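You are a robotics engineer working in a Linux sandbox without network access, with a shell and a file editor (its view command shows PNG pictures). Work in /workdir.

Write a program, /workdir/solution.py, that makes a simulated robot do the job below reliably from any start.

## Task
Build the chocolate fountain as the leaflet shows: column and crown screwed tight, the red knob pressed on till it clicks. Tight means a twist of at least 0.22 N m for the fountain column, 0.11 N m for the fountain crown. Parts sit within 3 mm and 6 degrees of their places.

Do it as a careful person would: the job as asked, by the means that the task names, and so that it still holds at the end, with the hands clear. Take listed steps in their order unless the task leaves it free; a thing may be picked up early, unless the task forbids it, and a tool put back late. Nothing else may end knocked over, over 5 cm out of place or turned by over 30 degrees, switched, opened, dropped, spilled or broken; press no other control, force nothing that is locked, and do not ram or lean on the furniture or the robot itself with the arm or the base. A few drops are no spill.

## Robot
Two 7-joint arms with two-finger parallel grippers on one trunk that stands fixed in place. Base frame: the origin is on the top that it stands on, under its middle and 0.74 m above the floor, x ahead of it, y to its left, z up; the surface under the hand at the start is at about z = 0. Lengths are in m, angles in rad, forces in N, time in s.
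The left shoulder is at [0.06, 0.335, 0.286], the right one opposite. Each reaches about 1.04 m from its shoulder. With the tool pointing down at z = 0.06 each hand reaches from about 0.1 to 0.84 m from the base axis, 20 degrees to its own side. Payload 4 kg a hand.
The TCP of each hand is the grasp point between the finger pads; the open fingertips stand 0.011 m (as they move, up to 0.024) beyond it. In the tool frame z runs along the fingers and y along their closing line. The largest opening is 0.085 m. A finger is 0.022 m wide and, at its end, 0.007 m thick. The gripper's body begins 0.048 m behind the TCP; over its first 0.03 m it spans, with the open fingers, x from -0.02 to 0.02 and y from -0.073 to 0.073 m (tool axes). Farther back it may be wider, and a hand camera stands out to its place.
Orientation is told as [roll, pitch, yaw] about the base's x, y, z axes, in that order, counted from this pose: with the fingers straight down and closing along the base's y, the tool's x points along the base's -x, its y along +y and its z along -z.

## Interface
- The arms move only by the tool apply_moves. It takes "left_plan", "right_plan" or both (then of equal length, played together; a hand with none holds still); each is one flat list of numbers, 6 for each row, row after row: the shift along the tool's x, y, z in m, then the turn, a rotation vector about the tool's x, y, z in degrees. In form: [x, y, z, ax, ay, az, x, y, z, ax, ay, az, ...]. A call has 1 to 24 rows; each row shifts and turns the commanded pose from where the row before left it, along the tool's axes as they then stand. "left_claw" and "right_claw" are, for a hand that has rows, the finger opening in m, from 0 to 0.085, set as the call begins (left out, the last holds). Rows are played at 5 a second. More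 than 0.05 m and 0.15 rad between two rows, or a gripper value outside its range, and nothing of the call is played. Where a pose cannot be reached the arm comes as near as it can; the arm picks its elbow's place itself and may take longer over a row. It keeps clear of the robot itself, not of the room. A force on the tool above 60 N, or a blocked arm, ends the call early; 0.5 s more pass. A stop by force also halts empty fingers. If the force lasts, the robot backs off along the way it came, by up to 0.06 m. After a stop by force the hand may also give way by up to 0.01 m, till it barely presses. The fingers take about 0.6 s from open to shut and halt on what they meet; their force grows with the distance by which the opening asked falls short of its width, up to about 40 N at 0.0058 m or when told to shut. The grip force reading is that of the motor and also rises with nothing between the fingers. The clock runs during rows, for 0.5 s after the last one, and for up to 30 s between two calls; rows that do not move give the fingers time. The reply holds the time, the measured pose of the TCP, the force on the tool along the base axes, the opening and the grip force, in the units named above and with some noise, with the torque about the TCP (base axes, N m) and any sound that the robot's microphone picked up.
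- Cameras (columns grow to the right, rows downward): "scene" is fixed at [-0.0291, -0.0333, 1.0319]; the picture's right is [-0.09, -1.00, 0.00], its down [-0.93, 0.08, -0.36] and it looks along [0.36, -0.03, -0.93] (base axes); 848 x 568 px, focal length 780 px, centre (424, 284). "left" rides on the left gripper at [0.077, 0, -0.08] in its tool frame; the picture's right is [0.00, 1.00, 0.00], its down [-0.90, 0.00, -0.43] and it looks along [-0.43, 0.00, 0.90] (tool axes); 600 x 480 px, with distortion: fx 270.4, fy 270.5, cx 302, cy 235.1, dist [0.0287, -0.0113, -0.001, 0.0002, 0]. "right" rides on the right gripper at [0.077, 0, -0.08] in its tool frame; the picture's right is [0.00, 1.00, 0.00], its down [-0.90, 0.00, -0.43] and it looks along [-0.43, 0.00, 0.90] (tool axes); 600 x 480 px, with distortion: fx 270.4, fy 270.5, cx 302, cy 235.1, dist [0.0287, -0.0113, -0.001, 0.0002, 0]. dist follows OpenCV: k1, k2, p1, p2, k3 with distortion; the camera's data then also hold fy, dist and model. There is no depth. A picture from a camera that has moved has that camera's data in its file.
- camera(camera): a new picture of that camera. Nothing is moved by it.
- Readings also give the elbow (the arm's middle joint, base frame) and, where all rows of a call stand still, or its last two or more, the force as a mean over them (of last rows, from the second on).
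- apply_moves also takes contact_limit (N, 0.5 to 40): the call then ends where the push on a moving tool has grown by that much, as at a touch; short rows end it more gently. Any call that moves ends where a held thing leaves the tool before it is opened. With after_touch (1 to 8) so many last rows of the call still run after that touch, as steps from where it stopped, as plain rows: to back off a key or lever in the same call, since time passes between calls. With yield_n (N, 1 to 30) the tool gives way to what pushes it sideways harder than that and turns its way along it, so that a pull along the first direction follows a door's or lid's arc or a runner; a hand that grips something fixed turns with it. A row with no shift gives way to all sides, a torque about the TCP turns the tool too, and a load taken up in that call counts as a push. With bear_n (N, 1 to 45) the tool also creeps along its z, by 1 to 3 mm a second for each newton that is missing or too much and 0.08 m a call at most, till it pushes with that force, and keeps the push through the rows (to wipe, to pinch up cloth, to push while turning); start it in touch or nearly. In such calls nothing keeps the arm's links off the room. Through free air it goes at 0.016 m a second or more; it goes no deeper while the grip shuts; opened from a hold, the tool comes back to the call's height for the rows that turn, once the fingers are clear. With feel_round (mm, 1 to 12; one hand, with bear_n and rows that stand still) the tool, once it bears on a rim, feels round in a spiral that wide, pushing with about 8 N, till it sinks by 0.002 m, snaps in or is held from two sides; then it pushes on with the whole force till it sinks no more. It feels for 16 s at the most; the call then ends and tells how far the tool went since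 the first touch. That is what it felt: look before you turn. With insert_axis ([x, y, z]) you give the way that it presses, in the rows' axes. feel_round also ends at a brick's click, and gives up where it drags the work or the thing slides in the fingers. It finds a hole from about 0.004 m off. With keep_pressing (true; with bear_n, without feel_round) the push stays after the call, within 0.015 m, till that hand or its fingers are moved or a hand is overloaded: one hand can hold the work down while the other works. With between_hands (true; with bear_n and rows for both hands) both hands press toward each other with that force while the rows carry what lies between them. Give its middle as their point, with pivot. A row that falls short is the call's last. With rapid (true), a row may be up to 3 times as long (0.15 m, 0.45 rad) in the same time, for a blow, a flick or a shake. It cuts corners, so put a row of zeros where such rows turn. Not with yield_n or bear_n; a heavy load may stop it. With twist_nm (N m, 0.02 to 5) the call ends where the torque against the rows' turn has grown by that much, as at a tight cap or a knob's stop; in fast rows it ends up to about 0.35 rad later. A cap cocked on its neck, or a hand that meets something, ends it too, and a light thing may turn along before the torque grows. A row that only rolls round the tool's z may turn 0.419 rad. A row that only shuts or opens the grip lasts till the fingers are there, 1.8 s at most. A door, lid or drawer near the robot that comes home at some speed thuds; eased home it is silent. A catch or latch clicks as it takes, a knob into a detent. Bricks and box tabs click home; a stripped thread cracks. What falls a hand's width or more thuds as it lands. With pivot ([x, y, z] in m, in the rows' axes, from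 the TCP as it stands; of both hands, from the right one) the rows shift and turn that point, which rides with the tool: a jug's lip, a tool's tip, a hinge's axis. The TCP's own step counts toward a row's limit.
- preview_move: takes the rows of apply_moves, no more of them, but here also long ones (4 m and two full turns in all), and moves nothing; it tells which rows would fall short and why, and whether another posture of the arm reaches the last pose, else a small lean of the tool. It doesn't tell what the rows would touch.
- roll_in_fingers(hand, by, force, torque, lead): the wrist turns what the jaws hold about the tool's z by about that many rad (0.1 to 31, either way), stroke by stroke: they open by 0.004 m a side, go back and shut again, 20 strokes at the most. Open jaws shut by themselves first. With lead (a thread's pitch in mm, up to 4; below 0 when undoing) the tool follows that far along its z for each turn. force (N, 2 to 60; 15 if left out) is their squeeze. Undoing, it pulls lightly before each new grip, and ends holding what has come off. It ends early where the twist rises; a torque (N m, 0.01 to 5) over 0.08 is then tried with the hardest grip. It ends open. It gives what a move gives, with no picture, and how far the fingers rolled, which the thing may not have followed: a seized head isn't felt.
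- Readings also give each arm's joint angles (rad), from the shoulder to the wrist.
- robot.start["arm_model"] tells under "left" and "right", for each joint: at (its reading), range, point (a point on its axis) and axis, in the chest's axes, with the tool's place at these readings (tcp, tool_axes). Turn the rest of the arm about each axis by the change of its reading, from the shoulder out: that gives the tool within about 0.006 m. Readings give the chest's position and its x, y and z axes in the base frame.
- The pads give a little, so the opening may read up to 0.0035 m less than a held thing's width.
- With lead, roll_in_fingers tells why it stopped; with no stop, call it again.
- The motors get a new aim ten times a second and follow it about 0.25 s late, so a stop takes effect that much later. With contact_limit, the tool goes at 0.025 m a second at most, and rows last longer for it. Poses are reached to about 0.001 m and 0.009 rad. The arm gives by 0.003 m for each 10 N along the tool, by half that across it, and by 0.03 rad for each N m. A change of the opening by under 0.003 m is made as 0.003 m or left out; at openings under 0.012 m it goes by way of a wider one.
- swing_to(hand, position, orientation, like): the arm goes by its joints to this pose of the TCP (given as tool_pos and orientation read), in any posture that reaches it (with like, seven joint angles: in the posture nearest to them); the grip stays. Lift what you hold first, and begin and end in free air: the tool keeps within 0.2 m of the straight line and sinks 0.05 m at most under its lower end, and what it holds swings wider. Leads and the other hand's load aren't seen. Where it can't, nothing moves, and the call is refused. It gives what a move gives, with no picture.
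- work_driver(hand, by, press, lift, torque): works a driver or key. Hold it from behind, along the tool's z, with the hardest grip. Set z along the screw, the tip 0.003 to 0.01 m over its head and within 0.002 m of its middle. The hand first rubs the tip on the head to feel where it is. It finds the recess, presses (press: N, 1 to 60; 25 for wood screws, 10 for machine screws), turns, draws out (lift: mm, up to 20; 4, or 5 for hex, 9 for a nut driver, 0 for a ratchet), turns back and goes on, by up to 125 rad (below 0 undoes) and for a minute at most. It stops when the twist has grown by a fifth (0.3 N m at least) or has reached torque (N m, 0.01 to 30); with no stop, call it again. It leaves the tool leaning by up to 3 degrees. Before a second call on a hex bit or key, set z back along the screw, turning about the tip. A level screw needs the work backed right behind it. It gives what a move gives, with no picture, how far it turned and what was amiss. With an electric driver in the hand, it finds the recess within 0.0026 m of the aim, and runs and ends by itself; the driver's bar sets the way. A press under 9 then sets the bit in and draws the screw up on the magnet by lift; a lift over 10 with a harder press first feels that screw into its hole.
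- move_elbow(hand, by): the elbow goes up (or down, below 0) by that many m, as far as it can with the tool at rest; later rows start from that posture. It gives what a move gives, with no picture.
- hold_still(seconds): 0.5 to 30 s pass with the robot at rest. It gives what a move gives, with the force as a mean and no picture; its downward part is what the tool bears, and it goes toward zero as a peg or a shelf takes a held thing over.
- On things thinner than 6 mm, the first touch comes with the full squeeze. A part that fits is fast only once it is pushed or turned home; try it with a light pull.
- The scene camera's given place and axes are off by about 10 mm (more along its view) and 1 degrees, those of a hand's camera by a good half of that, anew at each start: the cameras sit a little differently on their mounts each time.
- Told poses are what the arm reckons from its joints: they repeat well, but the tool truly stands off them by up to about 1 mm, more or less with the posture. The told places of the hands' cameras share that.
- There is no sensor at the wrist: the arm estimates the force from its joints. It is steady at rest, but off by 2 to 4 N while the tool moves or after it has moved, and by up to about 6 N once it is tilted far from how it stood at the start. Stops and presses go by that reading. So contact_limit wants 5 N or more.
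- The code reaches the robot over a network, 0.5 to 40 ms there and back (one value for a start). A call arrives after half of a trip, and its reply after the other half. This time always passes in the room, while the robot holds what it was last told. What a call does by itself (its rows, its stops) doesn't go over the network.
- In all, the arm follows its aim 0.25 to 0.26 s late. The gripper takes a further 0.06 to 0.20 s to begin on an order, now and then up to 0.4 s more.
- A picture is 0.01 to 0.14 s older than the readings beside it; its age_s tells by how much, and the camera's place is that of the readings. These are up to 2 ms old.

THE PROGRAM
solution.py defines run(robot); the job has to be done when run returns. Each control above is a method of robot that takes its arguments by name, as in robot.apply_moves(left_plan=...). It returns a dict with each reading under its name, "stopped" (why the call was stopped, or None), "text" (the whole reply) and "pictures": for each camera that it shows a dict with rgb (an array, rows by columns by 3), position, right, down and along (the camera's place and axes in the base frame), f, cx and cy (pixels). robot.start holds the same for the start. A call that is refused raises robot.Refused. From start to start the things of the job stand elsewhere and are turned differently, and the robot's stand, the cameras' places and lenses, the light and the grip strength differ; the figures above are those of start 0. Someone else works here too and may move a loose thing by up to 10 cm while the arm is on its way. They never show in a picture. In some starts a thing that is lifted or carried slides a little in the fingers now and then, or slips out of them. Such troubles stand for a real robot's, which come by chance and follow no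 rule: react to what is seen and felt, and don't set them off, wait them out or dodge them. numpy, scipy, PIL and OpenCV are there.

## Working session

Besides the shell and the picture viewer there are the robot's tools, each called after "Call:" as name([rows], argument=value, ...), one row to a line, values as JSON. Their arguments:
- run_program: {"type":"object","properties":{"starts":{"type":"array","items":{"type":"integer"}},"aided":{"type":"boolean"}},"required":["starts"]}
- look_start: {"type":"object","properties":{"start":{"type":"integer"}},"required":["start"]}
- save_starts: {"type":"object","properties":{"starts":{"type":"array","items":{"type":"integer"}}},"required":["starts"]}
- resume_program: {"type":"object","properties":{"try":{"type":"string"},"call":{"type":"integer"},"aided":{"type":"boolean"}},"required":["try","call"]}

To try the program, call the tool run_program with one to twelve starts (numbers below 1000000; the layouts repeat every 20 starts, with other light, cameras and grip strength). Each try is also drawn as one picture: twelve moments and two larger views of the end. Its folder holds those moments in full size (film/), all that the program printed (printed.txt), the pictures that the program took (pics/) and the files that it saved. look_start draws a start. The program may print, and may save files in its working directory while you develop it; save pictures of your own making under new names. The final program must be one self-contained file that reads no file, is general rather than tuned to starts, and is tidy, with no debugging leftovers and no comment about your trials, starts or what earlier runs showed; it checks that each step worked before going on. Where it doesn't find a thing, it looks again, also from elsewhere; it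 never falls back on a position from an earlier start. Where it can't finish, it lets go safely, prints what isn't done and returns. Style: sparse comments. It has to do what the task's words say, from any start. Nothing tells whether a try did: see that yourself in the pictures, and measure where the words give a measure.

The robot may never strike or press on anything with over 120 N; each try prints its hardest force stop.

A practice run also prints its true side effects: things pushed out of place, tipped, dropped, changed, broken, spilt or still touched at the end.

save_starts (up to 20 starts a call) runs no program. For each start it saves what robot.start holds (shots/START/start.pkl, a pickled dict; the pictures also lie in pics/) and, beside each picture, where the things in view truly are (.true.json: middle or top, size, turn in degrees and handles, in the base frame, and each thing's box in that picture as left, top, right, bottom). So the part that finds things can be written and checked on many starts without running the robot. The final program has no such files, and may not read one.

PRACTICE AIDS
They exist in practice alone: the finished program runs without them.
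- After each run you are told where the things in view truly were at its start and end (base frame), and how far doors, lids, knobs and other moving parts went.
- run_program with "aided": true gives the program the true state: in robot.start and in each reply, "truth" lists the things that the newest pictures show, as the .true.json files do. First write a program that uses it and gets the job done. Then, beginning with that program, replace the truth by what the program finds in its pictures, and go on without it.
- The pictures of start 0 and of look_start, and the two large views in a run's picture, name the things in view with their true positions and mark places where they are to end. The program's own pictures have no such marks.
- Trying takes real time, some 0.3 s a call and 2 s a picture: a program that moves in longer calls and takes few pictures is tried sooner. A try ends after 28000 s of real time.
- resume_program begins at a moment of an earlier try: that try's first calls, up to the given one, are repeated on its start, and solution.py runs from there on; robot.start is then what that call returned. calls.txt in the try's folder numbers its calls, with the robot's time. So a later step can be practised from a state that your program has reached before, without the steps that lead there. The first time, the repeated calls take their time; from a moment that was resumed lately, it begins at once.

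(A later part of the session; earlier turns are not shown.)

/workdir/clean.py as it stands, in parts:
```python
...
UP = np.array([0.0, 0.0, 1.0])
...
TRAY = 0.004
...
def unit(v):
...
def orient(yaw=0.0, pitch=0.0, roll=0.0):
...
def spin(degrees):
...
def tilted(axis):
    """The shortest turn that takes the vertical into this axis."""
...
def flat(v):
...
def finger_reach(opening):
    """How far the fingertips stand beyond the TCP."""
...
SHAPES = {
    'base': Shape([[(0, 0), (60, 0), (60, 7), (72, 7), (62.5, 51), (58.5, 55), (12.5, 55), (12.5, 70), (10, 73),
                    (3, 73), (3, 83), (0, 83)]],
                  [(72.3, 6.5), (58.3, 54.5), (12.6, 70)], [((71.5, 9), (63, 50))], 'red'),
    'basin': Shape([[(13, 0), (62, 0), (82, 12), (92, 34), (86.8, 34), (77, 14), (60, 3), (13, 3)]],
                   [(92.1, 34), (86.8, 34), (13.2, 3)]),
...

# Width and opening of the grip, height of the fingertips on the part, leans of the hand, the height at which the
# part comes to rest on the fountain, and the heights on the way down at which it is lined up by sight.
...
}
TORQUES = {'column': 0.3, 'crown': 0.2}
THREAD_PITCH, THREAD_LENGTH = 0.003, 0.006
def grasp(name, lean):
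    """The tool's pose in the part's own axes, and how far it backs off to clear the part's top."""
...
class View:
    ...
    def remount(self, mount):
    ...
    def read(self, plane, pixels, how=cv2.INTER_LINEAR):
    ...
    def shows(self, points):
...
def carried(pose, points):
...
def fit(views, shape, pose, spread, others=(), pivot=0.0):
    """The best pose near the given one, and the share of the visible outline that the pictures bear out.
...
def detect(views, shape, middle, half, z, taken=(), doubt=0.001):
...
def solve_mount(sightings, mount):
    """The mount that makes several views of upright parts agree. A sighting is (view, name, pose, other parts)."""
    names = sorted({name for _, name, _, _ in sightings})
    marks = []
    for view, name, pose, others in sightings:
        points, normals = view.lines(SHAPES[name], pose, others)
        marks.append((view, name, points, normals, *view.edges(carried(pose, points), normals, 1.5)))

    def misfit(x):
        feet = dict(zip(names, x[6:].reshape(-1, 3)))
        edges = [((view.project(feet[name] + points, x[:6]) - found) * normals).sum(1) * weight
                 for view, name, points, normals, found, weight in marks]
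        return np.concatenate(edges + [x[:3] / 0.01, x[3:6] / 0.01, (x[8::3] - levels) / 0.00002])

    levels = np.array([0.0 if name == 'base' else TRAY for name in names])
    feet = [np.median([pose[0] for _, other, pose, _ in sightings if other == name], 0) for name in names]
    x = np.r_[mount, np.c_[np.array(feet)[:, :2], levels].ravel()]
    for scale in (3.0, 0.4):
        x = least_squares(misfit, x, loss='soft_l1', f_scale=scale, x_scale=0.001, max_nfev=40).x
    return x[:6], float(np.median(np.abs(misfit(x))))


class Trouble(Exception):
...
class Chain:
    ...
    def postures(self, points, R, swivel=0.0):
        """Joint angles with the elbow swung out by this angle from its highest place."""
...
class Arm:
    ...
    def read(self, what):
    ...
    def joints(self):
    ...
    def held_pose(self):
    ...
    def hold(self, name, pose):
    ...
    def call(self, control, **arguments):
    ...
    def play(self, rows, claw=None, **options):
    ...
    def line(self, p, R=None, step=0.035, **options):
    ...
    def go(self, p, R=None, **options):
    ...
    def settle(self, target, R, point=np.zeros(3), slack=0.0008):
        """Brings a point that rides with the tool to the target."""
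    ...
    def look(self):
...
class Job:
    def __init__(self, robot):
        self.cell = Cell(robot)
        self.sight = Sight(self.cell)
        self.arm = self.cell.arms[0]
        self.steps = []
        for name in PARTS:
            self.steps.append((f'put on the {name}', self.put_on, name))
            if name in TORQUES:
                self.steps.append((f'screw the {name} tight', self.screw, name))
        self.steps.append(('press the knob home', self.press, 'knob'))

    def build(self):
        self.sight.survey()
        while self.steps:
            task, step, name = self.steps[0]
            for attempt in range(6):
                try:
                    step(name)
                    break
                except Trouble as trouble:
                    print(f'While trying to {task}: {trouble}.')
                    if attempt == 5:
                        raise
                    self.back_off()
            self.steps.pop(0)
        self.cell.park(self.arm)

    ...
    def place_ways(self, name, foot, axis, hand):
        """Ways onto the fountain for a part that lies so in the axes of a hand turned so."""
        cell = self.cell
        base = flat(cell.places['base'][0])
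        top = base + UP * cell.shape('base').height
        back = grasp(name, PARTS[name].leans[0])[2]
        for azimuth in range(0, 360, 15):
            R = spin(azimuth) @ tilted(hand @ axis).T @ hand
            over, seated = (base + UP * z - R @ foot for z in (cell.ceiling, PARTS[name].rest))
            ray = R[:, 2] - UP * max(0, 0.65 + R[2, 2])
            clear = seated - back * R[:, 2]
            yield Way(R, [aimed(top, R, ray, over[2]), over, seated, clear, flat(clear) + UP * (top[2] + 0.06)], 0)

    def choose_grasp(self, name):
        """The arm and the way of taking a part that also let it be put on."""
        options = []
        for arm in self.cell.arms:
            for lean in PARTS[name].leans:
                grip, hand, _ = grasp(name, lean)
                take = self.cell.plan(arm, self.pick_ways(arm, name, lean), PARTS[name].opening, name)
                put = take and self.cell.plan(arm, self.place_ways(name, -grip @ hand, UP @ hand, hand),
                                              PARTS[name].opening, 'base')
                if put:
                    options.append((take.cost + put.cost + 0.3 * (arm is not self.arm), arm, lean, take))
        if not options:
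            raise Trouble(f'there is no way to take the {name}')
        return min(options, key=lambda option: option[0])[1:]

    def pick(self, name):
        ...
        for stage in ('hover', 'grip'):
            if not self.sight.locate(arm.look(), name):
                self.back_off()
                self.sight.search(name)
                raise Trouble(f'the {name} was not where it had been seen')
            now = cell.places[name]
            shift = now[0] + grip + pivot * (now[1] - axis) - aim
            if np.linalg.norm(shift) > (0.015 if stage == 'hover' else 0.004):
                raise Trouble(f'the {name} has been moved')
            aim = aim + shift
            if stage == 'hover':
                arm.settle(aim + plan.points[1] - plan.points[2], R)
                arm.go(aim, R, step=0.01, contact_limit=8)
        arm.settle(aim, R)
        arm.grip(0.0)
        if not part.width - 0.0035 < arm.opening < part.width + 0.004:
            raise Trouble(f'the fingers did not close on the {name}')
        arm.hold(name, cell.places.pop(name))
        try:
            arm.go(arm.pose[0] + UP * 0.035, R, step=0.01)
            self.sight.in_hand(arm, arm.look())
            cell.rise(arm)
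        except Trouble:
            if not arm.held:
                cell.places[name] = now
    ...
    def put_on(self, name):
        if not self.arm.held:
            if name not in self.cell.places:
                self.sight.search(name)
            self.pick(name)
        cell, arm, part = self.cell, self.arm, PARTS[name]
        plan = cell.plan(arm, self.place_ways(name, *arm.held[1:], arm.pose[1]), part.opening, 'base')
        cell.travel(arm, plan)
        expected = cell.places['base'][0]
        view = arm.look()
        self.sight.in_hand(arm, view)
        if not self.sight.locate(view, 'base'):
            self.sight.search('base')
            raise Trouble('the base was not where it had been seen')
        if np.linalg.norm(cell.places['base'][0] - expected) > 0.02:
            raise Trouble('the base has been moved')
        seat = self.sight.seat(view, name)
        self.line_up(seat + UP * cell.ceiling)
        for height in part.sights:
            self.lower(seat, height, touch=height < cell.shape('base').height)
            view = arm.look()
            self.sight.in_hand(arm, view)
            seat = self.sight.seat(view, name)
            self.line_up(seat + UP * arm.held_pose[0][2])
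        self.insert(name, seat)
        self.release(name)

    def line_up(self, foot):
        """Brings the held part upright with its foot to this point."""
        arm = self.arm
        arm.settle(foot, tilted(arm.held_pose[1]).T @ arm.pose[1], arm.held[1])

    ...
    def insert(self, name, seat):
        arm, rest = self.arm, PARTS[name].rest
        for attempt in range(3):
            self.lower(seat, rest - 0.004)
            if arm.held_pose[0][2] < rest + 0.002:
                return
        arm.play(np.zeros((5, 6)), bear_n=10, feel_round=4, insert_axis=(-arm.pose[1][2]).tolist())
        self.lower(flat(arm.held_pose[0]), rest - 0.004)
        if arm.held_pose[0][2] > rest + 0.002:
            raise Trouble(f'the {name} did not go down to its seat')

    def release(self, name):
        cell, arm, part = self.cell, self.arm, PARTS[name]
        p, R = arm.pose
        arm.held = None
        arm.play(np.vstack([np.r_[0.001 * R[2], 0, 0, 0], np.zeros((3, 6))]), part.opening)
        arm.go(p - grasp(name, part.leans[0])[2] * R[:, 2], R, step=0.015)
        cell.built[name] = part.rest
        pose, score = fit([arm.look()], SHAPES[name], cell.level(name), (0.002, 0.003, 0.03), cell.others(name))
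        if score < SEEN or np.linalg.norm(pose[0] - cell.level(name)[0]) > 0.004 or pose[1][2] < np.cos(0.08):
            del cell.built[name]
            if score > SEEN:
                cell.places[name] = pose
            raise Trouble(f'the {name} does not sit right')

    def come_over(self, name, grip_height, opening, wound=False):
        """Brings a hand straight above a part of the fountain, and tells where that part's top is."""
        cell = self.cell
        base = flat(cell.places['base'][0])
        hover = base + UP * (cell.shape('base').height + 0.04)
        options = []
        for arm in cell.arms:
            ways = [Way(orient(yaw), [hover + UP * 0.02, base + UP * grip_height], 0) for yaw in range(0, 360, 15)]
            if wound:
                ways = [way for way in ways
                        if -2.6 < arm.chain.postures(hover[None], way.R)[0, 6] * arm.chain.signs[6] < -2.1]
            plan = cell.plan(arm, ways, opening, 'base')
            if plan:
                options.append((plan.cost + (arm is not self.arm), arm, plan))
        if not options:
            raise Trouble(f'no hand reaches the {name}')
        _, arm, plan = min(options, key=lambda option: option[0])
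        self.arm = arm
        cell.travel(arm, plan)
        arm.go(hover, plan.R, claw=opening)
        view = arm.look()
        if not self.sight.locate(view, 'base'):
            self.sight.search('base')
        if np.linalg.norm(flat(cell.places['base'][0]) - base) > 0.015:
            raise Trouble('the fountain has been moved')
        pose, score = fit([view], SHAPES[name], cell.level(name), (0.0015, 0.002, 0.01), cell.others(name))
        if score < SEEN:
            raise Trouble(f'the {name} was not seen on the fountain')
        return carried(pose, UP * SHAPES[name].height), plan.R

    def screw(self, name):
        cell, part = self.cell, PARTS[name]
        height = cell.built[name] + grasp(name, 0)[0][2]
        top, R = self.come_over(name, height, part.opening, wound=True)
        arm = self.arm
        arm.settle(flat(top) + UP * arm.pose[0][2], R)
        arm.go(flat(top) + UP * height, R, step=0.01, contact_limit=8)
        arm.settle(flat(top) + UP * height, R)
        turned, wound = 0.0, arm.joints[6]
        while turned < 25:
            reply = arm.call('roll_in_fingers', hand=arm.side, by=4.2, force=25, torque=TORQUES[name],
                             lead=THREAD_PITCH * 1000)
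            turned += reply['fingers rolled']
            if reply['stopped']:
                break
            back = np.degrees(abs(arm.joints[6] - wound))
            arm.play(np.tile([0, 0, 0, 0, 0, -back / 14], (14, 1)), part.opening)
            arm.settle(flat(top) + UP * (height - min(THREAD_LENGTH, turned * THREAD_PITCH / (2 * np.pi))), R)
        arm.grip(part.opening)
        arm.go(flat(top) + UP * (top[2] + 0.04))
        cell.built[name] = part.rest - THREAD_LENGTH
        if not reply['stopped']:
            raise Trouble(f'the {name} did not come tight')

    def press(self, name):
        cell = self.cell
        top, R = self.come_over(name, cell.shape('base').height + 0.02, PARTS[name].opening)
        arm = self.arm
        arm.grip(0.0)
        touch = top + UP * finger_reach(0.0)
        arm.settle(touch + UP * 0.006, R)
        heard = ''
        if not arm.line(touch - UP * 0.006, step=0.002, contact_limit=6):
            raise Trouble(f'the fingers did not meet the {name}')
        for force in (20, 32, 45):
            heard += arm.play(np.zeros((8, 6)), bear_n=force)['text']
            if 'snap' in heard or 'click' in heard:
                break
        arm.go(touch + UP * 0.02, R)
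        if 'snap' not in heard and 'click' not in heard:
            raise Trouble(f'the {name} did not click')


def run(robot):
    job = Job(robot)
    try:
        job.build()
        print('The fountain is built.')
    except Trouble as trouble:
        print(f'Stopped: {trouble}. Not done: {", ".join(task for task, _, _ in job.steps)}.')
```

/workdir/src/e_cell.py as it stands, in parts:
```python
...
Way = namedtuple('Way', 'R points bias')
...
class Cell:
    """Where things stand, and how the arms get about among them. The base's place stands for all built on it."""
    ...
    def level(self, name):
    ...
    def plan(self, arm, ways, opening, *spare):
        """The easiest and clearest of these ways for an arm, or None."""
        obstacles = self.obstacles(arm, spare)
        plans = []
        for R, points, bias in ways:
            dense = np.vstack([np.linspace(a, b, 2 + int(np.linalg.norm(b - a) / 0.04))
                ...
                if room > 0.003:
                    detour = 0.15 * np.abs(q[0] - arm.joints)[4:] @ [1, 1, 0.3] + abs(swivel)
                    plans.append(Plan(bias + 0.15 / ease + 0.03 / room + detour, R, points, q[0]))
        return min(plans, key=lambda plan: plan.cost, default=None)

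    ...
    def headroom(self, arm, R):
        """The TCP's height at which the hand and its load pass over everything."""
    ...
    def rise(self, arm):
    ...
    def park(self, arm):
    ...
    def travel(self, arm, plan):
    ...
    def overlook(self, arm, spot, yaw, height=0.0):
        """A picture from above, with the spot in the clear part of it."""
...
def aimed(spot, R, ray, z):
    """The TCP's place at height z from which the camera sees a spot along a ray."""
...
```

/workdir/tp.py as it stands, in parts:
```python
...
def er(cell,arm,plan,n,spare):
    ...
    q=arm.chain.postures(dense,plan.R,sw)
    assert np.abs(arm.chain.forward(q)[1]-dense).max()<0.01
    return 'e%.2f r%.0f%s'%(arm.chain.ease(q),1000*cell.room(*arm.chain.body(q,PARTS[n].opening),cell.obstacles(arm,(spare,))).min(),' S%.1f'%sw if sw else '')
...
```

```bash
cd /workdir && sed -i 's/max()<0.01$/max()<0.025/' tp.py && python3 tp.py | cut -d'|' -f3-9
```

```text
 aug r0 -165>-105 e0.33 r94 | lar r65 -90>-75 e0.25 r38 S0.3 / e0.37 r108 S0.3 | mid r65 -60>-75 e0.34 r26 S0.6 / e0.36 r126 S0.3 | sma r65 -105>-90 e0.45 r222 S0.6 / e0.26 r185 | cro l-20 120>15 e0.37 r55 | kno l-20 165>0 e0.47 r50 4.8
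 aug l0 165>135 e0.44 r82 | lar l65 60>60 e0.59 r49 S-0.3 / e0.29 r59 | mid r65 -45>-75 e0.23 r26 S0.3 / e0.30 r144 S0.3 | sma r65 -120>-75 e0.51 r230 S0.6 / e0.26 r172 | cro l-20 120>-120 e0.27 r57 | kno l-20 165>-120 e0.45 r49 4.5
 aug l0 150>135 e0.45 r79 | lar l65 75>60 e0.44 r38 / e0.34 r66 S-0.3 | mid r65 -45>-60 e0.37 r26 S0.6 / e0.25 r66 | sma r65 -105>-75 e0.47 r231 S0.6 / e0.20 r179 | cro l-20 -150>-120 e0.24 r48 | kno l-20 165>-120 e0.34 r49 3.8
 aug l0 165>135 e0.44 r106 | lar l65 60>75 e0.64 r46 S-0.3 / e0.17 r85 S-0.3 | mid r65 -30>-75 e0.26 r34 S0.3 / e0.19 r137 | sma r65 -75>-75 e0.41 r224 S0.6 / e0.29 r137 | cro l-20 -135>-120 e0.26 r54 | kno l-20 165>-105 e0.21 r49 3.3
 aug l0 150>120 e0.44 r78 | lar l65 60>60 e0.51 r41 / e0.26 r96 | mid l65 30>60 e0.35 r17 / e0.32 r104 | sma r65 -105>-75 e0.24 r247 S0.3 / e0.21 r193 | cro l-20 120>-120 e0.33 r57 | kno l-20 165>-120 e0.47 r49 4.0
 aug r0 -150>-105 e0.33 r92 | lar r65 60>-75 e0.23 r37 S-0.3 / e0.34 r142 S0.3 | mid r65 90>-75 e0.17 r25 S-0.3 / e0.34 r152 S0.3 | sma r65 -120>-90 e0.25 r246 S0.3 / e0.22 r210 | cro l-20 120>0 e0.40 r57 | kno l-20 165>0 e0.46 r49 4.0
 aug l0 150>120 e0.44 r85 | lar l65 75>60 e0.38 r43 / e0.24 r95 S-0.3 | mid r65 -30>-60 e0.23 r30 S0.3 / e0.22 r98 | sma r65 -90>-60 e0.49 r223 S0.6 / e0.31 r98 | cro l-20 -135>-165 e0.32 r54 | kno l-20 165>-120 e0.28 r49 3.1
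 aug l0 150>105 e0.45 r97 | lar l65 75>60 e0.46 r40 / e0.31 r76 S-0.3 | mid r65 -60>-60 e0.50 r24 S0.6 / e0.38 r84 S0.3 | sma r65 -105>-60 e0.49 r231 S0.6 / e0.39 r83 S0.3 | cro l-20 -150>-120 e0.22 r43 | kno l-20 165>-120 e0.34 r49 3.9
 aug l0 165>120 e0.45 r85 | lar l65 75>60 e0.41 r39 S-0.3 / e0.24 r66 | mid r65 -60>-75 e0.31 r26 S0.6 / e0.45 r143 S0.6 | sma r65 -135>-75 e0.45 r221 S0.6 / e0.31 r182 S0.3 | cro l-35 -150>-135 e0.38 r47 | kno l-20 135>-135 e0.42 r47 4.1
 aug l0 165>135 e0.44 r90 | lar r65 -90>-75 e0.29 r35 S0.3 / e0.31 r144 S0.3 | mid r65 -60>-75 e0.38 r25 S0.6 / e0.26 r145 | sma r65 -120>-75 e0.51 r237 S0.6 / e0.30 r145 | cro l-20 120>-120 e0.30 r58 | kno l-20 165>-105 e0.47 r48 4.0
 aug r0 -75>-105 e0.39 r87 | lar r65 75>-75 e0.18 r37 / e0.33 r128 S0.3 | mid r65 -60>-75 e0.16 r26 S0.6 / e0.32 r143 S0.3 | sma r65 -120>-90 e0.27 r224 S0.3 / e0.22 r187 | cro r-35 135>105 e0.61 r38 | kno r0 -15>-120 e0.46 r54 4.3
 aug l0 165>135 e0.45 r87 | lar r65 -75>-75 e0.21 r51 S0.3 / e0.41 r137 S0.6 | mid r65 -30>-75 e0.20 r33 S0.3 / e0.21 r130 | sma r65 -105>-75 e0.46 r239 S0.6 / e0.31 r130 | cro l-20 -150>-120 e0.22 r44 | kno l-20 165>-105 e0.34 r49 3.9
 aug l0 165>135 e0.45 r101 | lar l65 60>60 e0.72 r45 S-0.3 / e0.43 r40 S-0.3 | mid r65 -45>-75 e0.25 r28 S0.3 / e0.28 r141 S0.3 | sma r65 -105>-75 e0.48 r238 S0.6 / e0.26 r148 | cro l-20 -150>-120 e0.22 r44 | kno l-20 165>-105 e0.34 r49 3.9
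 aug l0 150>105 e0.44 r83 | lar l65 60>60 e0.73 r34 / e0.24 r68 S-0.3 | mid r65 -45>-60 e0.25 r29 S0.3 / e0.33 r100 S0.3 | sma r65 -105>-60 e0.47 r239 S0.6 / e0.27 r95 | cro l-35 -150>-120 e0.33 r45 | kno l-20 165>-120 e0.32 r49 4.1
 aug l0 180>135 e0.45 r104 | lar r65 -90>-75 e0.25 r30 S0.3 / e0.23 r108 | mid r65 75>-75 e0.23 r22 S-0.3 / e0.31 r108 | sma r65 -120>-75 e0.45 r244 S0.6 / e0.31 r108 | cro l-20 -165>-105 e0.28 r37 | kno l-20 165>15 e0.37 r51 4.0
 aug l0 165>135 e0.44 r93 | lar r65 -75>-60 e0.33 r51 S0.3 / e0.27 r37 | mid r65 -45>-75 e0.48 r27 S0.6 / e0.18 r135 | sma r65 -90>-75 e0.48 r224 S0.6 / e0.29 r150 | cro l-20 -135>-120 e0.32 r55 | kno l-20 165>-105 e0.28 r49 3.5
 aug l0 165>135 e0.44 r93 | lar r65 -105>-75 e0.31 r38 S0.3 / e0.31 r116 S0.3 | mid r65 -60>-75 e0.27 r25 S0.3 / e0.25 r144 | sma r65 -120>-75 e0.51 r234 S0.6 / e0.27 r158 | cro l-20 120>-120 e0.33 r57 | kno l-20 165>0 e0.47 r49 4.4
 aug l0 150>135 e0.44 r91 | lar l65 60>60 e0.55 r40 / e0.32 r84 | mid r65 -60>-75 e0.39 r25 S0.6 / e0.31 r147 S0.3 | sma r65 -120>-75 e0.52 r236 S0.6 / e0.25 r196 | cro l-20 120>-120 e0.33 r57 | kno l-20 165>-120 e0.47 r49 4.9
 aug l0 180>135 e0.44 r73 | lar r65 -90>-75 e0.27 r39 S0.3 / e0.21 r124 | mid r65 -60>-75 e0.36 r25 S0.6 / e0.29 r143 | sma r65 -90>-75 e0.25 r216 S0.3 / e0.32 r143 | cro l-20 120>15 e0.33 r57 | kno l-20 165>15 e0.47 r49 4.2
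 aug l0 165>135 e0.44 r80 | lar l65 75>60 e0.53 r36 S-0.3 / e0.28 r65 | mid r65 -60>-75 e0.38 r25 S0.6 / e0.34 r138 S0.3 | sma r65 -90>-75 e0.26 r223 S0.3 / e0.29 r178 | cro l-20 120>-120 e0.33 r56 | kno l-20 165>-105 e0.47 r49 4.6
dict_values([array([-0.669, -0.16 ,  0.   ,  1.545, -0.   ,  1.757,  0.669]), array([ 0.105, -0.278,  0.   ,  1.628,  0.   ,  1.792, -0.106])])
```

```bash
cd /workdir && sed -i 's/0.03 \/ room/0.05 \/ room/' src/e_cell.py && cat > src/f_sight.py <<'E'
AREA_MIDDLE, AREA_HALF = np.array([0.33, -0.05, 0.0]), (0.24, 0.56)
SEEN = 0.42


def floor(name):
    return {'base': 0.0, 'auger': 0.007}.get(name, TRAY)


class Sight:
    """Keeps the cell's places up to date from the hand cameras."""

    def __init__(self, cell):
        self.cell = cell

    def survey(self):
        """Finds all parts, and from them how each camera really sits on its hand."""
        cell = self.cell
        views = {arm: self.circle_base(arm) for arm in cell.arms}
        for name in ['base', *PARTS]:
            pose, score = detect(sum(views.values(), []), SHAPES[name], AREA_MIDDLE, AREA_HALF, floor(name),
                                 cell.others(name))
            if score > SEEN:
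                cell.places[name] = pose
        for arm in cell.arms:
            sightings = []
            for view in views[arm]:
                for name in self.in_view(view):
                    others = cell.others(name)
                    pose, score = fit([view], SHAPES[name], cell.places[name], (0.002, 0.001, 0.002), others)
                    if score > SEEN:
                        sightings.append((view, name, pose, others))
            if len(sightings) > 6:
                arm.mount = solve_mount(sightings, arm.mount)[0]
        for name in ['base', *PARTS]:
            if name not in cell.places:
                self.search(name, AREA_MIDDLE)
        edges = np.max([foot + SHAPES[name].radius for name, (foot, _) in cell.places.items()], 0)
        cell.far, cell.left = max(cell.far, edges[0]), max(cell.left, edges[1] + 0.16)
        cell.fixtures.append((cell.places['auger'][0], 0.02, 0.036))

    def circle_base(self, arm):
        """Pictures of the base from all round, which give a first measure of the camera's mount."""
        side = np.sign(arm.chain.shoulder[1])
        for _ in range(3):
            views, sightings = [], []
            for yaw, aside, height in ((0, 0.2, 0.3), (60, 0, 0.24), (120, 0, 0.34), (180, 0.2, 0.3), (270, 0, 0.26)):
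                view = self.cell.overlook(arm, AREA_MIDDLE + [0, side * aside, 0], side * yaw, height)
                if view:
                    views.append(view)
                    pose, score = detect([view], SHAPES['base'], AREA_MIDDLE, AREA_HALF, 0.0, doubt=0.007)
                    if score > SEEN - 0.05:
                        sightings.append((view, 'base', pose, ()))
            if len(sightings) >= 3:
                mount, misfit = solve_mount(sightings, arm.mount)
                if misfit < 1.2 and np.abs(mount).max() < 0.04:
                    arm.mount = mount
                    for view in views:
                        view.remount(mount)
                    return views
        raise Trouble('the base was not found')

    def in_view(self, view):
        return [name for name, place in self.cell.places.items()
                if view.shows(carried(place, self.cell.shape(name).inside)).mean() > 0.8]

    def locate(self, view, name):
        """Measures a standing thing anew, also if it was moved a little way; tells whether it was seen."""
        cell = self.cell
        shape, others, place = cell.shape(name), cell.others(name), cell.places[name]
        pose, score = fit([view], shape, place, (0.003, 0.001, 0.02 if place[1][2] < 0.9998 else 0.003), others)
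        if score < SEEN + 0.1:
            elsewhere, better = detect([view], shape, place[0], (0.13, 0.13), floor(name), others, 0.002)
            if better > score + 0.05:
                pose, score = elsewhere, better
        if score > SEEN:
            cell.places[name] = pose
        return score > SEEN

    def check_on(self, view):
        """Raises if anything in this view stands somewhere else by now."""
        cell = self.cell
        before = dict(cell.places)
        for name in self.in_view(view):
            self.locate(view, name)
            if np.linalg.norm(cell.places[name][0] - before[name][0]) < 0.015:
                cell.places[name] = before[name]
        for name in before:
            if cell.places[name] is not before[name]:
                raise Trouble(f'the {name} has been moved')

    def search(self, name, near):
        """Looks for a thing near a point, then all over the table, and from several sides."""
        cell = self.cell
        shape = cell.shape(name)
        spots = [flat(near)] + [AREA_MIDDLE + [0, y, 0] for y in (0.0, 0.28, -0.3)]
        carrier = [arm for arm in cell.arms if arm.held]
        for yaw in (90, 180, 270):
            for spot in spots:
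                arm = (carrier or [cell.arms[int(spot[1] > 0)]])[0]
                view = cell.overlook(arm, spot, yaw * np.sign(arm.chain.shoulder[1]), 0.3)
                if view:
                    pose, score = detect([view], shape, spot, (0.3, 0.3), floor(name), cell.others(name), 0.002)
                    if score > SEEN:
                        cell.places[name] = pose
                        return
        raise Trouble(f'the {name} was not found')

    def in_hand(self, arm, view):
        """Measures how the held part lies in the fingers."""
        name = arm.held[0]
        pivot = float(-arm.held[1] @ arm.held[2])
        for spread in ((0.0015, 0.002, 0.02), (0.006, 0.006, 0.1)):
            pose, score = fit([view], SHAPES[name], arm.held_pose, spread, self.cell.others(name), pivot)
            if score > SEEN:
                arm.hold(name, pose)
                return

    def seat(self, view, name):
        """The point of the fountain's axis, at the table's height, that the named part has to be lined up with."""
        cell = self.cell
        for mate in ({'basin': 'base', 'column': 'base', 'knob': 'auger'}.get(name, 'column'), 'base'):
            shape = cell.shape(mate)
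            spread = (0.0015, 0.0007, 0.015 if mate == 'auger' else 0.002)
            pose, score = fit([view], shape, cell.level(mate), spread, cell.others(mate), shape.height / 2)
            if score > SEEN - 0.07:
                return flat(carried(pose, UP * shape.height))
        raise Trouble('the fountain is not where it had been seen')

    def on_fountain(self, view, name, height):
        """The pose of a part that is on the fountain at about this height, or None."""
        cell, shape = self.cell, SHAPES[name]
        pose, score = fit([view], shape, (cell.places['base'][0] + UP * height, UP),
                          (0.0012, 0.003, 0.001 / shape.height), cell.others(name), shape.height / 2)
        return pose if score > SEEN else None
E
cat > src/g_job.py <<'E'
ATTEMPTS = 7


class Job:
    def __init__(self, robot):
        self.cell = Cell(robot)
        self.sight = Sight(self.cell)
        self.arm = self.cell.arms[0]
        self.taken_from = None
        self.steps = []
        for name in PARTS:
            self.steps.append((f'put on the {name}', self.put_on, name))
            if name in TORQUES:
                self.steps.append((f'screw the {name} tight', self.screw, name))
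        self.steps.append(('press the knob home', self.press, 'knob'))

    def build(self):
        self.sight.survey()
        while self.steps:
            task, step, name = self.steps[0]
            for attempt in range(ATTEMPTS):
                try:
                    if attempt:
                        self.back_off()
                    step(name)
                    break
                except Trouble as trouble:
                    print(f'While trying to {task}: {trouble}.')
            else:
                raise Trouble(f'could not {task}')
            self.steps.pop(0)

    def withdraw(self):
        """Puts back what is still held, and takes the hands clear."""
        cell, arm = self.cell, self.arm
        self.back_off()
        if arm.held:
            name, (plan, foot) = arm.held[0], self.taken_from
            cell.travel(arm, plan)
            self.line_up(flat(foot) + UP * cell.ceiling)
            self.lower(flat(foot), foot[2] - 0.008)
            self.let_go(name)
        for arm in cell.arms:
            cell.park(arm)

    def back_off(self):
        arm = self.arm
        p, R = arm.pose
        if not arm.held and p[2] < self.cell.ceiling:
            arm.grip(0.085 if arm.opening > 0.03 else 0.03)
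            arm.line(p - 0.04 * R[:, 2])
        self.cell.rise(arm)

    def pick_ways(self, arm, name, lean):
        foot, axis = self.cell.places[name]
        grip, hand, back = grasp(name, lean)
        for azimuth in range(0, 360, 15):
            frame = tilted(axis) @ spin(azimuth)
            p, R = foot + frame @ grip, frame @ hand
            hover = p - back * R[:, 2]
            lifted = flat(p) + UP * (self.cell.ceiling + grip[2])
            yield Way(R, [flat(hover) + UP * max(hover[2], self.cell.headroom(arm, R)), hover, p, lifted],
                      abs(lean) / 60)

    def place_ways(self, name, foot, axis, hand):
        """Ways onto the fountain for a part that lies so in the axes of a hand turned so."""
        cell = self.cell
        base = flat(cell.places['base'][0])
        top = base + UP * cell.shape('base').height
        back = grasp(name, PARTS[name].leans[0])[2]
        for azimuth in range(0, 360, 15):
            R = spin(azimuth) @ tilted(hand @ axis).T @ hand
            over, seated = (base + UP * z - R @ foot for z in (cell.ceiling, PARTS[name].rest))
            ray = R[:, 2] - UP * max(0, 0.65 + R[2, 2])
            clear = seated - back * R[:, 2]
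            yield Way(R, [aimed(top, R, ray, over[2]), over, seated, clear, flat(clear) + UP * (top[2] + 0.06)], 0)

    def choose_grasp(self, name):
        """The arm and the way of taking a part that also let it be put on."""
        cell, part = self.cell, PARTS[name]
        on_axis = np.linalg.norm(flat(cell.places[name][0] - cell.places['base'][0])) < 0.02
        options = []
        for arm in cell.arms:
            for lean in part.leans:
                grip, hand, _ = grasp(name, lean)
                take = cell.plan(arm, self.pick_ways(arm, name, lean), part.opening, name, *['base'] * int(on_axis))
                put = take and cell.plan(arm, self.place_ways(name, -grip @ hand, UP @ hand, hand), part.opening,
                                         name, 'base')
                if put:
                    options.append((take.cost + put.cost + 0.1 * (arm is not self.arm), arm, lean, take))
        if not options:
            raise Trouble(f'there is no way to take the {name}')
        return min(options, key=lambda option: option[0])[1:]

    def pick(self, name):
        cell, part = self.cell, PARTS[name]
        arm, lean, plan = self.choose_grasp(name)
        self.arm, R = arm, plan.R
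        cell.travel(arm, plan)
        self.sight.check_on(arm.look())
        foot, axis = cell.places[name]
        hover, aim = plan.points[1:3]
        grip, back, pivot = aim - foot, hover - aim, grasp(name, lean)[0][2]
        arm.go(hover, R, claw=part.opening)
        for allowed in (0.015, 0.004):
            if not self.sight.locate(arm.look(), name):
                del cell.places[name]
                raise Trouble(f'the {name} is not where it had been seen')
            now = cell.places[name]
            shift = now[0] + grip + pivot * (now[1] - axis) - aim
            if np.linalg.norm(shift) > allowed:
                raise Trouble(f'the {name} has been moved')
            aim = aim + shift
            if np.linalg.norm(arm.pose[0] - aim) > 0.01:
                arm.settle(aim + back, R, slack=0.002)
                arm.go(aim, R, step=0.01, contact_limit=8)
        arm.settle(aim, R)
        arm.grip(0.0)
        if not part.width - 0.0035 < arm.opening < part.width + 0.004:
            raise Trouble(f'the fingers did not close on the {name}')
        arm.hold(name, cell.places.pop(name))
        arm.clicked = False
        if now[0][2] < 0.02:
            self.taken_from = plan, now[0]
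        arm.go(arm.pose[0] + UP * 0.035, R, step=0.01)
        cell.rise(arm)

    def put_on(self, name):
        if not self.arm.held:
            if name not in self.cell.places:
                self.sight.search(name, self.arm.pose[0])
            self.pick(name)
        cell, arm, part = self.cell, self.arm, PARTS[name]
        cell.travel(arm, cell.plan(arm, self.place_ways(name, *arm.held[1:], arm.pose[1]), part.opening, 'base'))
        expected = cell.places['base'][0]
        view = arm.look()
        self.sight.in_hand(arm, view)
        if not self.sight.locate(view, 'base'):
            self.sight.search('base', expected)
            raise Trouble('the base was not where it had been seen')
        if np.linalg.norm(cell.places['base'][0] - expected) > 0.02:
            raise Trouble('the base has been moved')
        seat = self.sight.seat(view, name)
        self.line_up(seat + UP * cell.ceiling, 0.002 if part.sights else 0.0008)
        for height in part.sights:
            if height > cell.shape('base').height:
                arm.go(arm.pose[0] + seat + UP * height - arm.held_pose[0])
            else:
                self.lower(seat, height)
            view = arm.look()
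            self.sight.in_hand(arm, view)
            seat = self.sight.seat(view, name)
            self.line_up(seat + UP * arm.held_pose[0][2])
        self.insert(name, seat)
        self.let_go(name)
        pose = self.sight.on_fountain(arm.look(), name, part.rest)
        if pose is None or abs(pose[0][2] - part.rest) > 0.003 or pose[1][2] < np.cos(0.08):
            if pose is not None:
                cell.places[name] = pose
            raise Trouble(f'the {name} does not sit right')
        cell.built[name] = part.rest

    def line_up(self, foot, slack=0.0008):
        """Brings the held part upright with its foot to this point."""
        arm = self.arm
        arm.settle(foot, tilted(arm.held_pose[1]).T @ arm.pose[1], arm.held[1], slack)

    def lower(self, seat, height, step=0.004):
        """Lowers the held part along the axis; tells whether something bore it before this height."""
        arm = self.arm
        for _ in range(12):
            foot = arm.held_pose[0]
            if foot[2] < height + 0.0015:
                return False
            goal = seat + UP * max(height, foot[2] - 22 * step)
            stopped = arm.line(arm.pose[0] + goal - foot, step=step, contact_limit=6)
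            if stopped and arm.held_pose[0][2] > foot[2] - 0.001:
                break
        return True

    def insert(self, name, seat):
        """Lowers the held part till its seat bears it, trying to the sides where it catches on a rim."""
        arm, part = self.arm, PARTS[name]
        across = flat(arm.pose[1][:, 1])
        for x, y in ((0, 0), (1, 0), (-1, 0), (0, 1), (0, -1), (2, 0), (-2, 0)):
            beside = seat + part.play * (x * unit(np.cross(across, UP)) + y * unit(across))
            if x or y:
                self.line_up(beside + UP * (arm.held_pose[0][2] + 0.005))
            if not (self.lower(beside, part.rest + 0.007) or self.lower(beside, part.rest - 0.009, 0.002)):
                raise Trouble(f'nothing bore the {name}')
            if name == 'auger':
                # Deep in the column it is guided, and settles by its own weight.
                if arm.held_pose[0][2] < part.rest + 0.03:
                    return
                continue
            view = arm.look()
            self.sight.in_hand(arm, view)
            seat, foot = self.sight.seat(view, name), arm.held_pose[0]
            if foot[2] < part.rest + 0.002 and np.linalg.norm(flat(foot) - seat) < 0.004:
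                return
        raise Trouble(f'the {name} did not go down to its seat')

    def let_go(self, name):
        arm, part = self.arm, PARTS[name]
        p, R = arm.pose
        arm.held = None
        arm.grip(part.opening)
        arm.go(p - grasp(name, part.leans[0])[2] * R[:, 2], R, step=0.015)

    def come_over(self, name, grip_height, wound=False):
        """Brings a hand straight above a part of the fountain, and tells where that part's top is."""
        cell, opening = self.cell, PARTS[name].opening
        base = flat(cell.places['base'][0])
        hover = base + UP * (cell.shape('base').height + 0.045)
        options = []
        for arm in cell.arms:
            ways = [Way(orient(yaw), [hover, base + UP * grip_height], 0) for yaw in range(0, 360, 15)]
            if wound:
                ways = [way for way in ways
                        if -2.6 < arm.chain.postures(hover[None], way.R)[0, 6] * arm.chain.signs[6] < -2.1]
            plan = cell.plan(arm, ways, opening, 'base')
            if plan:
                options.append((plan.cost + (arm is not self.arm), arm, plan))
        if not options:
            raise Trouble(f'no hand reaches the {name}')
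        _, arm, plan = min(options, key=lambda option: option[0])
        self.arm = arm
        cell.travel(arm, plan)
        if abs(arm.opening - opening) > 0.005:
            arm.grip(opening)
        view = arm.look()
        if not self.sight.locate(view, 'base'):
            self.sight.search('base', base)
            raise Trouble('the fountain was not where it had been seen')
        if np.linalg.norm(flat(cell.places['base'][0]) - base) > 0.015:
            raise Trouble('the fountain has been moved')
        pose = self.sight.on_fountain(view, name, cell.built[name])
        if pose is None:
            raise Trouble(f'the {name} was not seen on the fountain')
        return carried(pose, UP * SHAPES[name].height), plan.R

    def screw(self, name):
        cell, part = self.cell, PARTS[name]
        grip = grasp(name, 0)[0][2]
        top, R = self.come_over(name, cell.built[name] + grip, wound=True)
        arm, axis = self.arm, flat(top)
        hover = axis + UP * arm.pose[0][2]
        arm.settle(hover, R, slack=0.002)
        arm.go(axis + UP * (cell.built[name] + grip), R, step=0.01, contact_limit=8)
        wound, reply = arm.joints[6], {'stopped': None}
        for stroke in range(4):
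            if stroke:
                back = np.degrees(abs(arm.joints[6] - wound))
                arm.play(np.tile([0, 0, 0, 0, 0, -back / 16], (16, 1)), part.opening)
            arm.settle(axis + UP * (cell.built[name] + grip), R)
            reply = arm.call('roll_in_fingers', hand=arm.side, by=4.0, force=25, torque=TORQUES[name],
                             lead=THREAD_PITCH * 1000)
            sunk = reply['fingers rolled'] * THREAD_PITCH / (2 * np.pi)
            cell.built[name] = max(cell.built[name] - sunk, part.rest - THREAD_LENGTH)
            if reply['stopped']:
                break
        arm.grip(part.opening)
        arm.go(hover)
        pose = self.sight.on_fountain(arm.look(), name, cell.built[name])
        if pose is None:
            raise Trouble(f'the {name} was not seen on the fountain')
        if not reply['stopped'] or pose[0][2] > part.rest - THREAD_LENGTH + 0.002:
            cell.built[name] = np.clip(pose[0][2], part.rest - THREAD_LENGTH, part.rest)
            raise Trouble(f'the {name} is not tight yet')
        cell.built[name] = part.rest - THREAD_LENGTH

    def press(self, name):
        top, R = self.come_over(name, self.cell.shape('base').height + 0.02)
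        arm = self.arm
        clicked, arm.clicked = any(hand.clicked for hand in self.cell.arms), False
        arm.grip(0.0)
        touch = top + UP * finger_reach(0.0)
        arm.settle(touch + UP * 0.006, R)
        if not arm.line(touch - UP * 0.009, step=0.002, contact_limit=6):
            raise Trouble(f'the fingers did not meet the {name}')
        for force in (20, 32, 45):
            arm.play(np.zeros((8, 6)), bear_n=force)
            if clicked or arm.clicked:
                break
        arm.go(touch + UP * 0.02, R)
        if not (clicked or arm.clicked):
            raise Trouble(f'the {name} did not click')


def run(robot):
    job = Job(robot)
    try:
        job.build()
        print('The fountain is built.')
    except Trouble as trouble:
        print(f'Stopped: {trouble}. Not done: {", ".join(task for task, _, _ in job.steps)}.')
    try:
        job.withdraw()
    except Trouble as trouble:
        print(f'The hands are not clear: {trouble}.')
E
python3 - <<'E'
def sub(p,a,b):
    t=open(p).read(); assert t.count(a)==1,(p,a,t.count(a)); open(p,'w').write(t.replace(a,b))
p='/workdir/src/b_shape.py'
t=open(p).read()
a=t.index("# Width and opening"); b=t.index("TORQUES =")
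t=t[:a]+'''# Width and opening of the grip, height of the fingertips on the part, leans of the hand, the height at which the part
# comes to rest on the fountain, the heights on the way down at which it is lined up by sight, and its sideways play.
Part = namedtuple('Part', 'width opening tips leans rest sights play')
LEANS = (0, -20, -35, 20)
PARTS = {
    'basin': Part(0.005, 0.026, 0.016, (21.3, -21.3), 0.055, (0.092,), 0.003),
    'column': Part(0.034, 0.06, 0.122, LEANS, 0.064, (0.092,), 0.003),
    'auger': Part(0.012, 0.04, 0.147, LEANS[:3], 0.073, (), 0.0025),
    'large tier': Part(0.053, 0.085, 0.0215, (65,), 0.080, (0.192, 0.118), 0.0015),
    'middle tier': Part(0.048, 0.08, 0.0215, (65,), 0.115, (0.192, 0.153), 0.0015),
    'small tier': Part(0.043, 0.075, 0.0215, (65,), 0.150, (0.192,), 0.0015),
    'crown': Part(0.0556, 0.085, 0.014, LEANS, 0.204, (0.215,), 0.0015),
    'knob': Part(0.0216, 0.05, 0.008, LEANS, 0.2445, (0.260,), 0.0015),
}
'''+t[b:]
t=t.replace("TORQUES = {'column': 0.3, 'crown': 0.2}","TORQUES = {'column': 0.29, 'crown': 0.18}")
open(p,'w').write(t)
sub('/workdir/src/c_vision.py',"return x[:6], float(np.median(np.abs(misfit(x))))","return x[:6], float(np.percentile(np.abs(misfit(x)), 80))")
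E
./build.sh dev && python3 -m pyflakes clean.py; python3 tp.py | head -3 | cut -c1-250; sed -n 420,470p runs/017*/printed.txt | cut -c1-250
```

```text
0 bas l-21 -45>105 e0.57 r47 | col l0 -150>90 e0.52 r58 | aug r0 -165>-105 e0.33 r94 | lar r65 -90>-75 e0.25 r38 S0.3 / e0.37 r108 S0.3 | mid r65 -60>-75 e0.34 r26 S0.6 / e0.36 r126 S0.3 | sma r65 -105>-90 e0.45 r222 S0.6 / e0.26 r185 | cro l-20 120>
1 bas l-21 -45>120 e0.56 r47 | col l0 -165>105 e0.55 r75 | aug l0 165>120 e0.44 r82 | lar l65 60>60 e0.59 r49 S-0.3 / e0.29 r59 | mid r65 -45>-75 e0.30 r28 S0.6 / e0.30 r144 S0.3 | sma r65 -120>-75 e0.51 r230 S0.6 / e0.26 r172 | cro l-20 120>-120 e0.
2 bas l-21 -45>150 e0.56 r47 | col l0 -165>105 e0.58 r75 | aug l0 -90>120 e0.45 r94 | lar l65 75>60 e0.44 r38 / e0.34 r66 S-0.3 | mid r65 -30>-60 e0.25 r29 S0.6 / e0.25 r66 | sma r65 -105>-75 e0.47 r231 S0.6 / e0.20 r179 | cro l-20 -150>-120 e0.24 r4
     fit v[66] seat<put_on auger: 0.60 [ 0.4106 -0.0986  0.0739] ax[ 0.004 -0.007] err [-1.  -0.2  0.9] tilt 0
  #426 746s l go<settle<line_up p[ 0.4121 -0.0969  0.295 ] o[   0.1  -19.6 -105. ] F[-0.9, -0.5, -2.1] w0.0212 q[ 0.7  0.5  0.   1.3 -0.3  1.2 -1.9] 
  #427 747s l go<settle<line_up p[ 0.4122 -0.0955  0.2948] o[   0.1  -19.6 -104.9] F[-1.3, -0.7, -1.9] w0.0212 q[ 0.7  0.5  0.   1.3 -0.3  1.2 -1.9] 
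  #428 748s l lower<insert<put_on p[ 0.4126 -0.0959  0.279 ] o[   0.1  -19.6 -104.9] F[-0.7, 0.3, -1.0] w0.0212 q[ 0.7  0.5  0.   1.4 -0.3  1.2 -1.9] >> ['stopped in row 5 (left hand): the force on the tool changed by as much as was asked; the comman
  #429 750s l release<put_on<run p[ 0.4125 -0.0959  0.2801] o[   0.1  -19.6 -104.9] F[-0.3, 0.2, -1.4] w0.0501 q[ 0.7  0.5  0.   1.4 -0.3  1.2 -1.9] 
  #430 751s l go<release<put_on p[ 0.4142 -0.0851  0.3078] o[   0.1  -19.6 -104.9] F[0.0, -1.4, -3.1] w0.0501 q[ 0.7  0.5  0.   1.3 -0.3  1.2 -1.9] 
     fit v[67] release<put_on knob: 0.66 [ 0.4118 -0.0991  0.2444] ax[ 0.003 -0.005] err [-0.2 -0.1 -0.1] tilt 0
== press knob cpu 52
  #433 754s l swing<swing<travel p[ 0.4098 -0.0988  0.3275] o[   0.    -0.2 -120. ] F[-0.5, 1.7, -1.1] w0.0501 q[ 0.9  0.6  0.   1.  -0.   1.6 -1.9] dq 0.01 
  #434 754s l go<come_over<press p[ 0.4114 -0.0981  0.3079] o[   0.    -0.3 -120. ] F[-1.4, 2.3, 0.5] w0.0501 q[ 0.9  0.6  0.   1.  -0.   1.5 -1.9] 
     fit v[68] locate<come_over stack9: 0.53 [ 0.4114 -0.0985  0.0003] ax[0.001 0.002] err [-0.6 -0.5 -0.2] tilt 0
     fit v[68] come_over<press knob: 0.56 [ 0.4117 -0.0993  0.2441] ax[-0.002 -0.016] err [-0.3 -0.4 -0.4] tilt 0
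  #437 758s l grip<press<run p[ 0.4112 -0.0982  0.3075] o[  -0.2    0.1 -120. ] F[-1.0, 1.4, -0.6] w0.0000 q[ 0.9  0.6  0.   1.  -0.   1.5 -1.9] 
  #438 759s l go<settle<press p[ 0.4114 -0.0988  0.2973] o[  -0.2    0.1 -120. ] F[-1.8, 0.5, 0.4] w0.0000 q[ 0.9  0.6  0.   1.  -0.   1.5 -1.9] 
  #439 760s l go<settle<press p[ 0.4111 -0.0996  0.2976] o[  -0.2    0.1 -120. ] F[-1.6, 0.7, 0.4] w0.0000 q[ 0.9  0.6  0.   1.  -0.   1.5 -1.9] 
  #440 760s l go<settle<press p[ 0.4124 -0.0997  0.2973] o[  -0.2    0.1 -120. ] F[-2.1, 1.3, 0.2] w0.0000 q[ 0.9  0.6  0.   1.  -0.   1.5 -1.9] 
  #441 761s l go<settle<press p[ 0.4112 -0.0996  0.2971] o[  -0.2    0.1 -120. ] F[-1.6, 1.0, 1.0] w0.0000 q[ 0.9  0.6  0.   1.  -0.   1.5 -1.9] 
  #442 763s l press<run<run p[ 0.4122 -0.1014  0.2908] o[   0.2    0.  -120. ] F[-0.8, 0.1, 1.6] w0.0000 q[ 0.9  0.6  0.   1.  -0.   1.5 -1.9] >> ['stopped in row 6 (left hand): the force on the tool changed by as much as was asked; the commanded pos
  #443 765s l press<run<run p[ 0.412  -0.1011  0.2897] o[   0.9   -0.2 -120. ] F[-1.2, 1.2, 19.7] w0.0000 q[ 0.9  0.6  0.   1.1 -0.   1.4 -1.9] >> ['heard: snap']
  #444 766s l go<press<run p[ 0.4121 -0.098   0.2982] o[  -0.8    0.1 -120. ] F[-0.1, 0.5, -0.6] w0.0000 q[ 0.9  0.6  0.   1.  -0.   1.5 -1.9] 
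  #445 766s l go<rise<swing p[ 0.4109 -0.0988  0.3125] o[  -0.8    0.1 -120. ] F[-0.1, 0.2, 0.0] w0.0000 q[ 0.9  0.6  0.   1.  -0.   1.6 -1.9] 
  #446 772s l swing<swing<park p[0.2493 0.3088 0.4498] o[   0.    -0.2 -179.9] F[1.9, 0.4, -0.4] w0.0000 q[ 0.1 -0.3  0.   1.6  0.   1.8 -0.1] dq 0.00 
The fountain is built.
calls 446 looks 69 cpu 53
python3.13: No module named pyflakes
```

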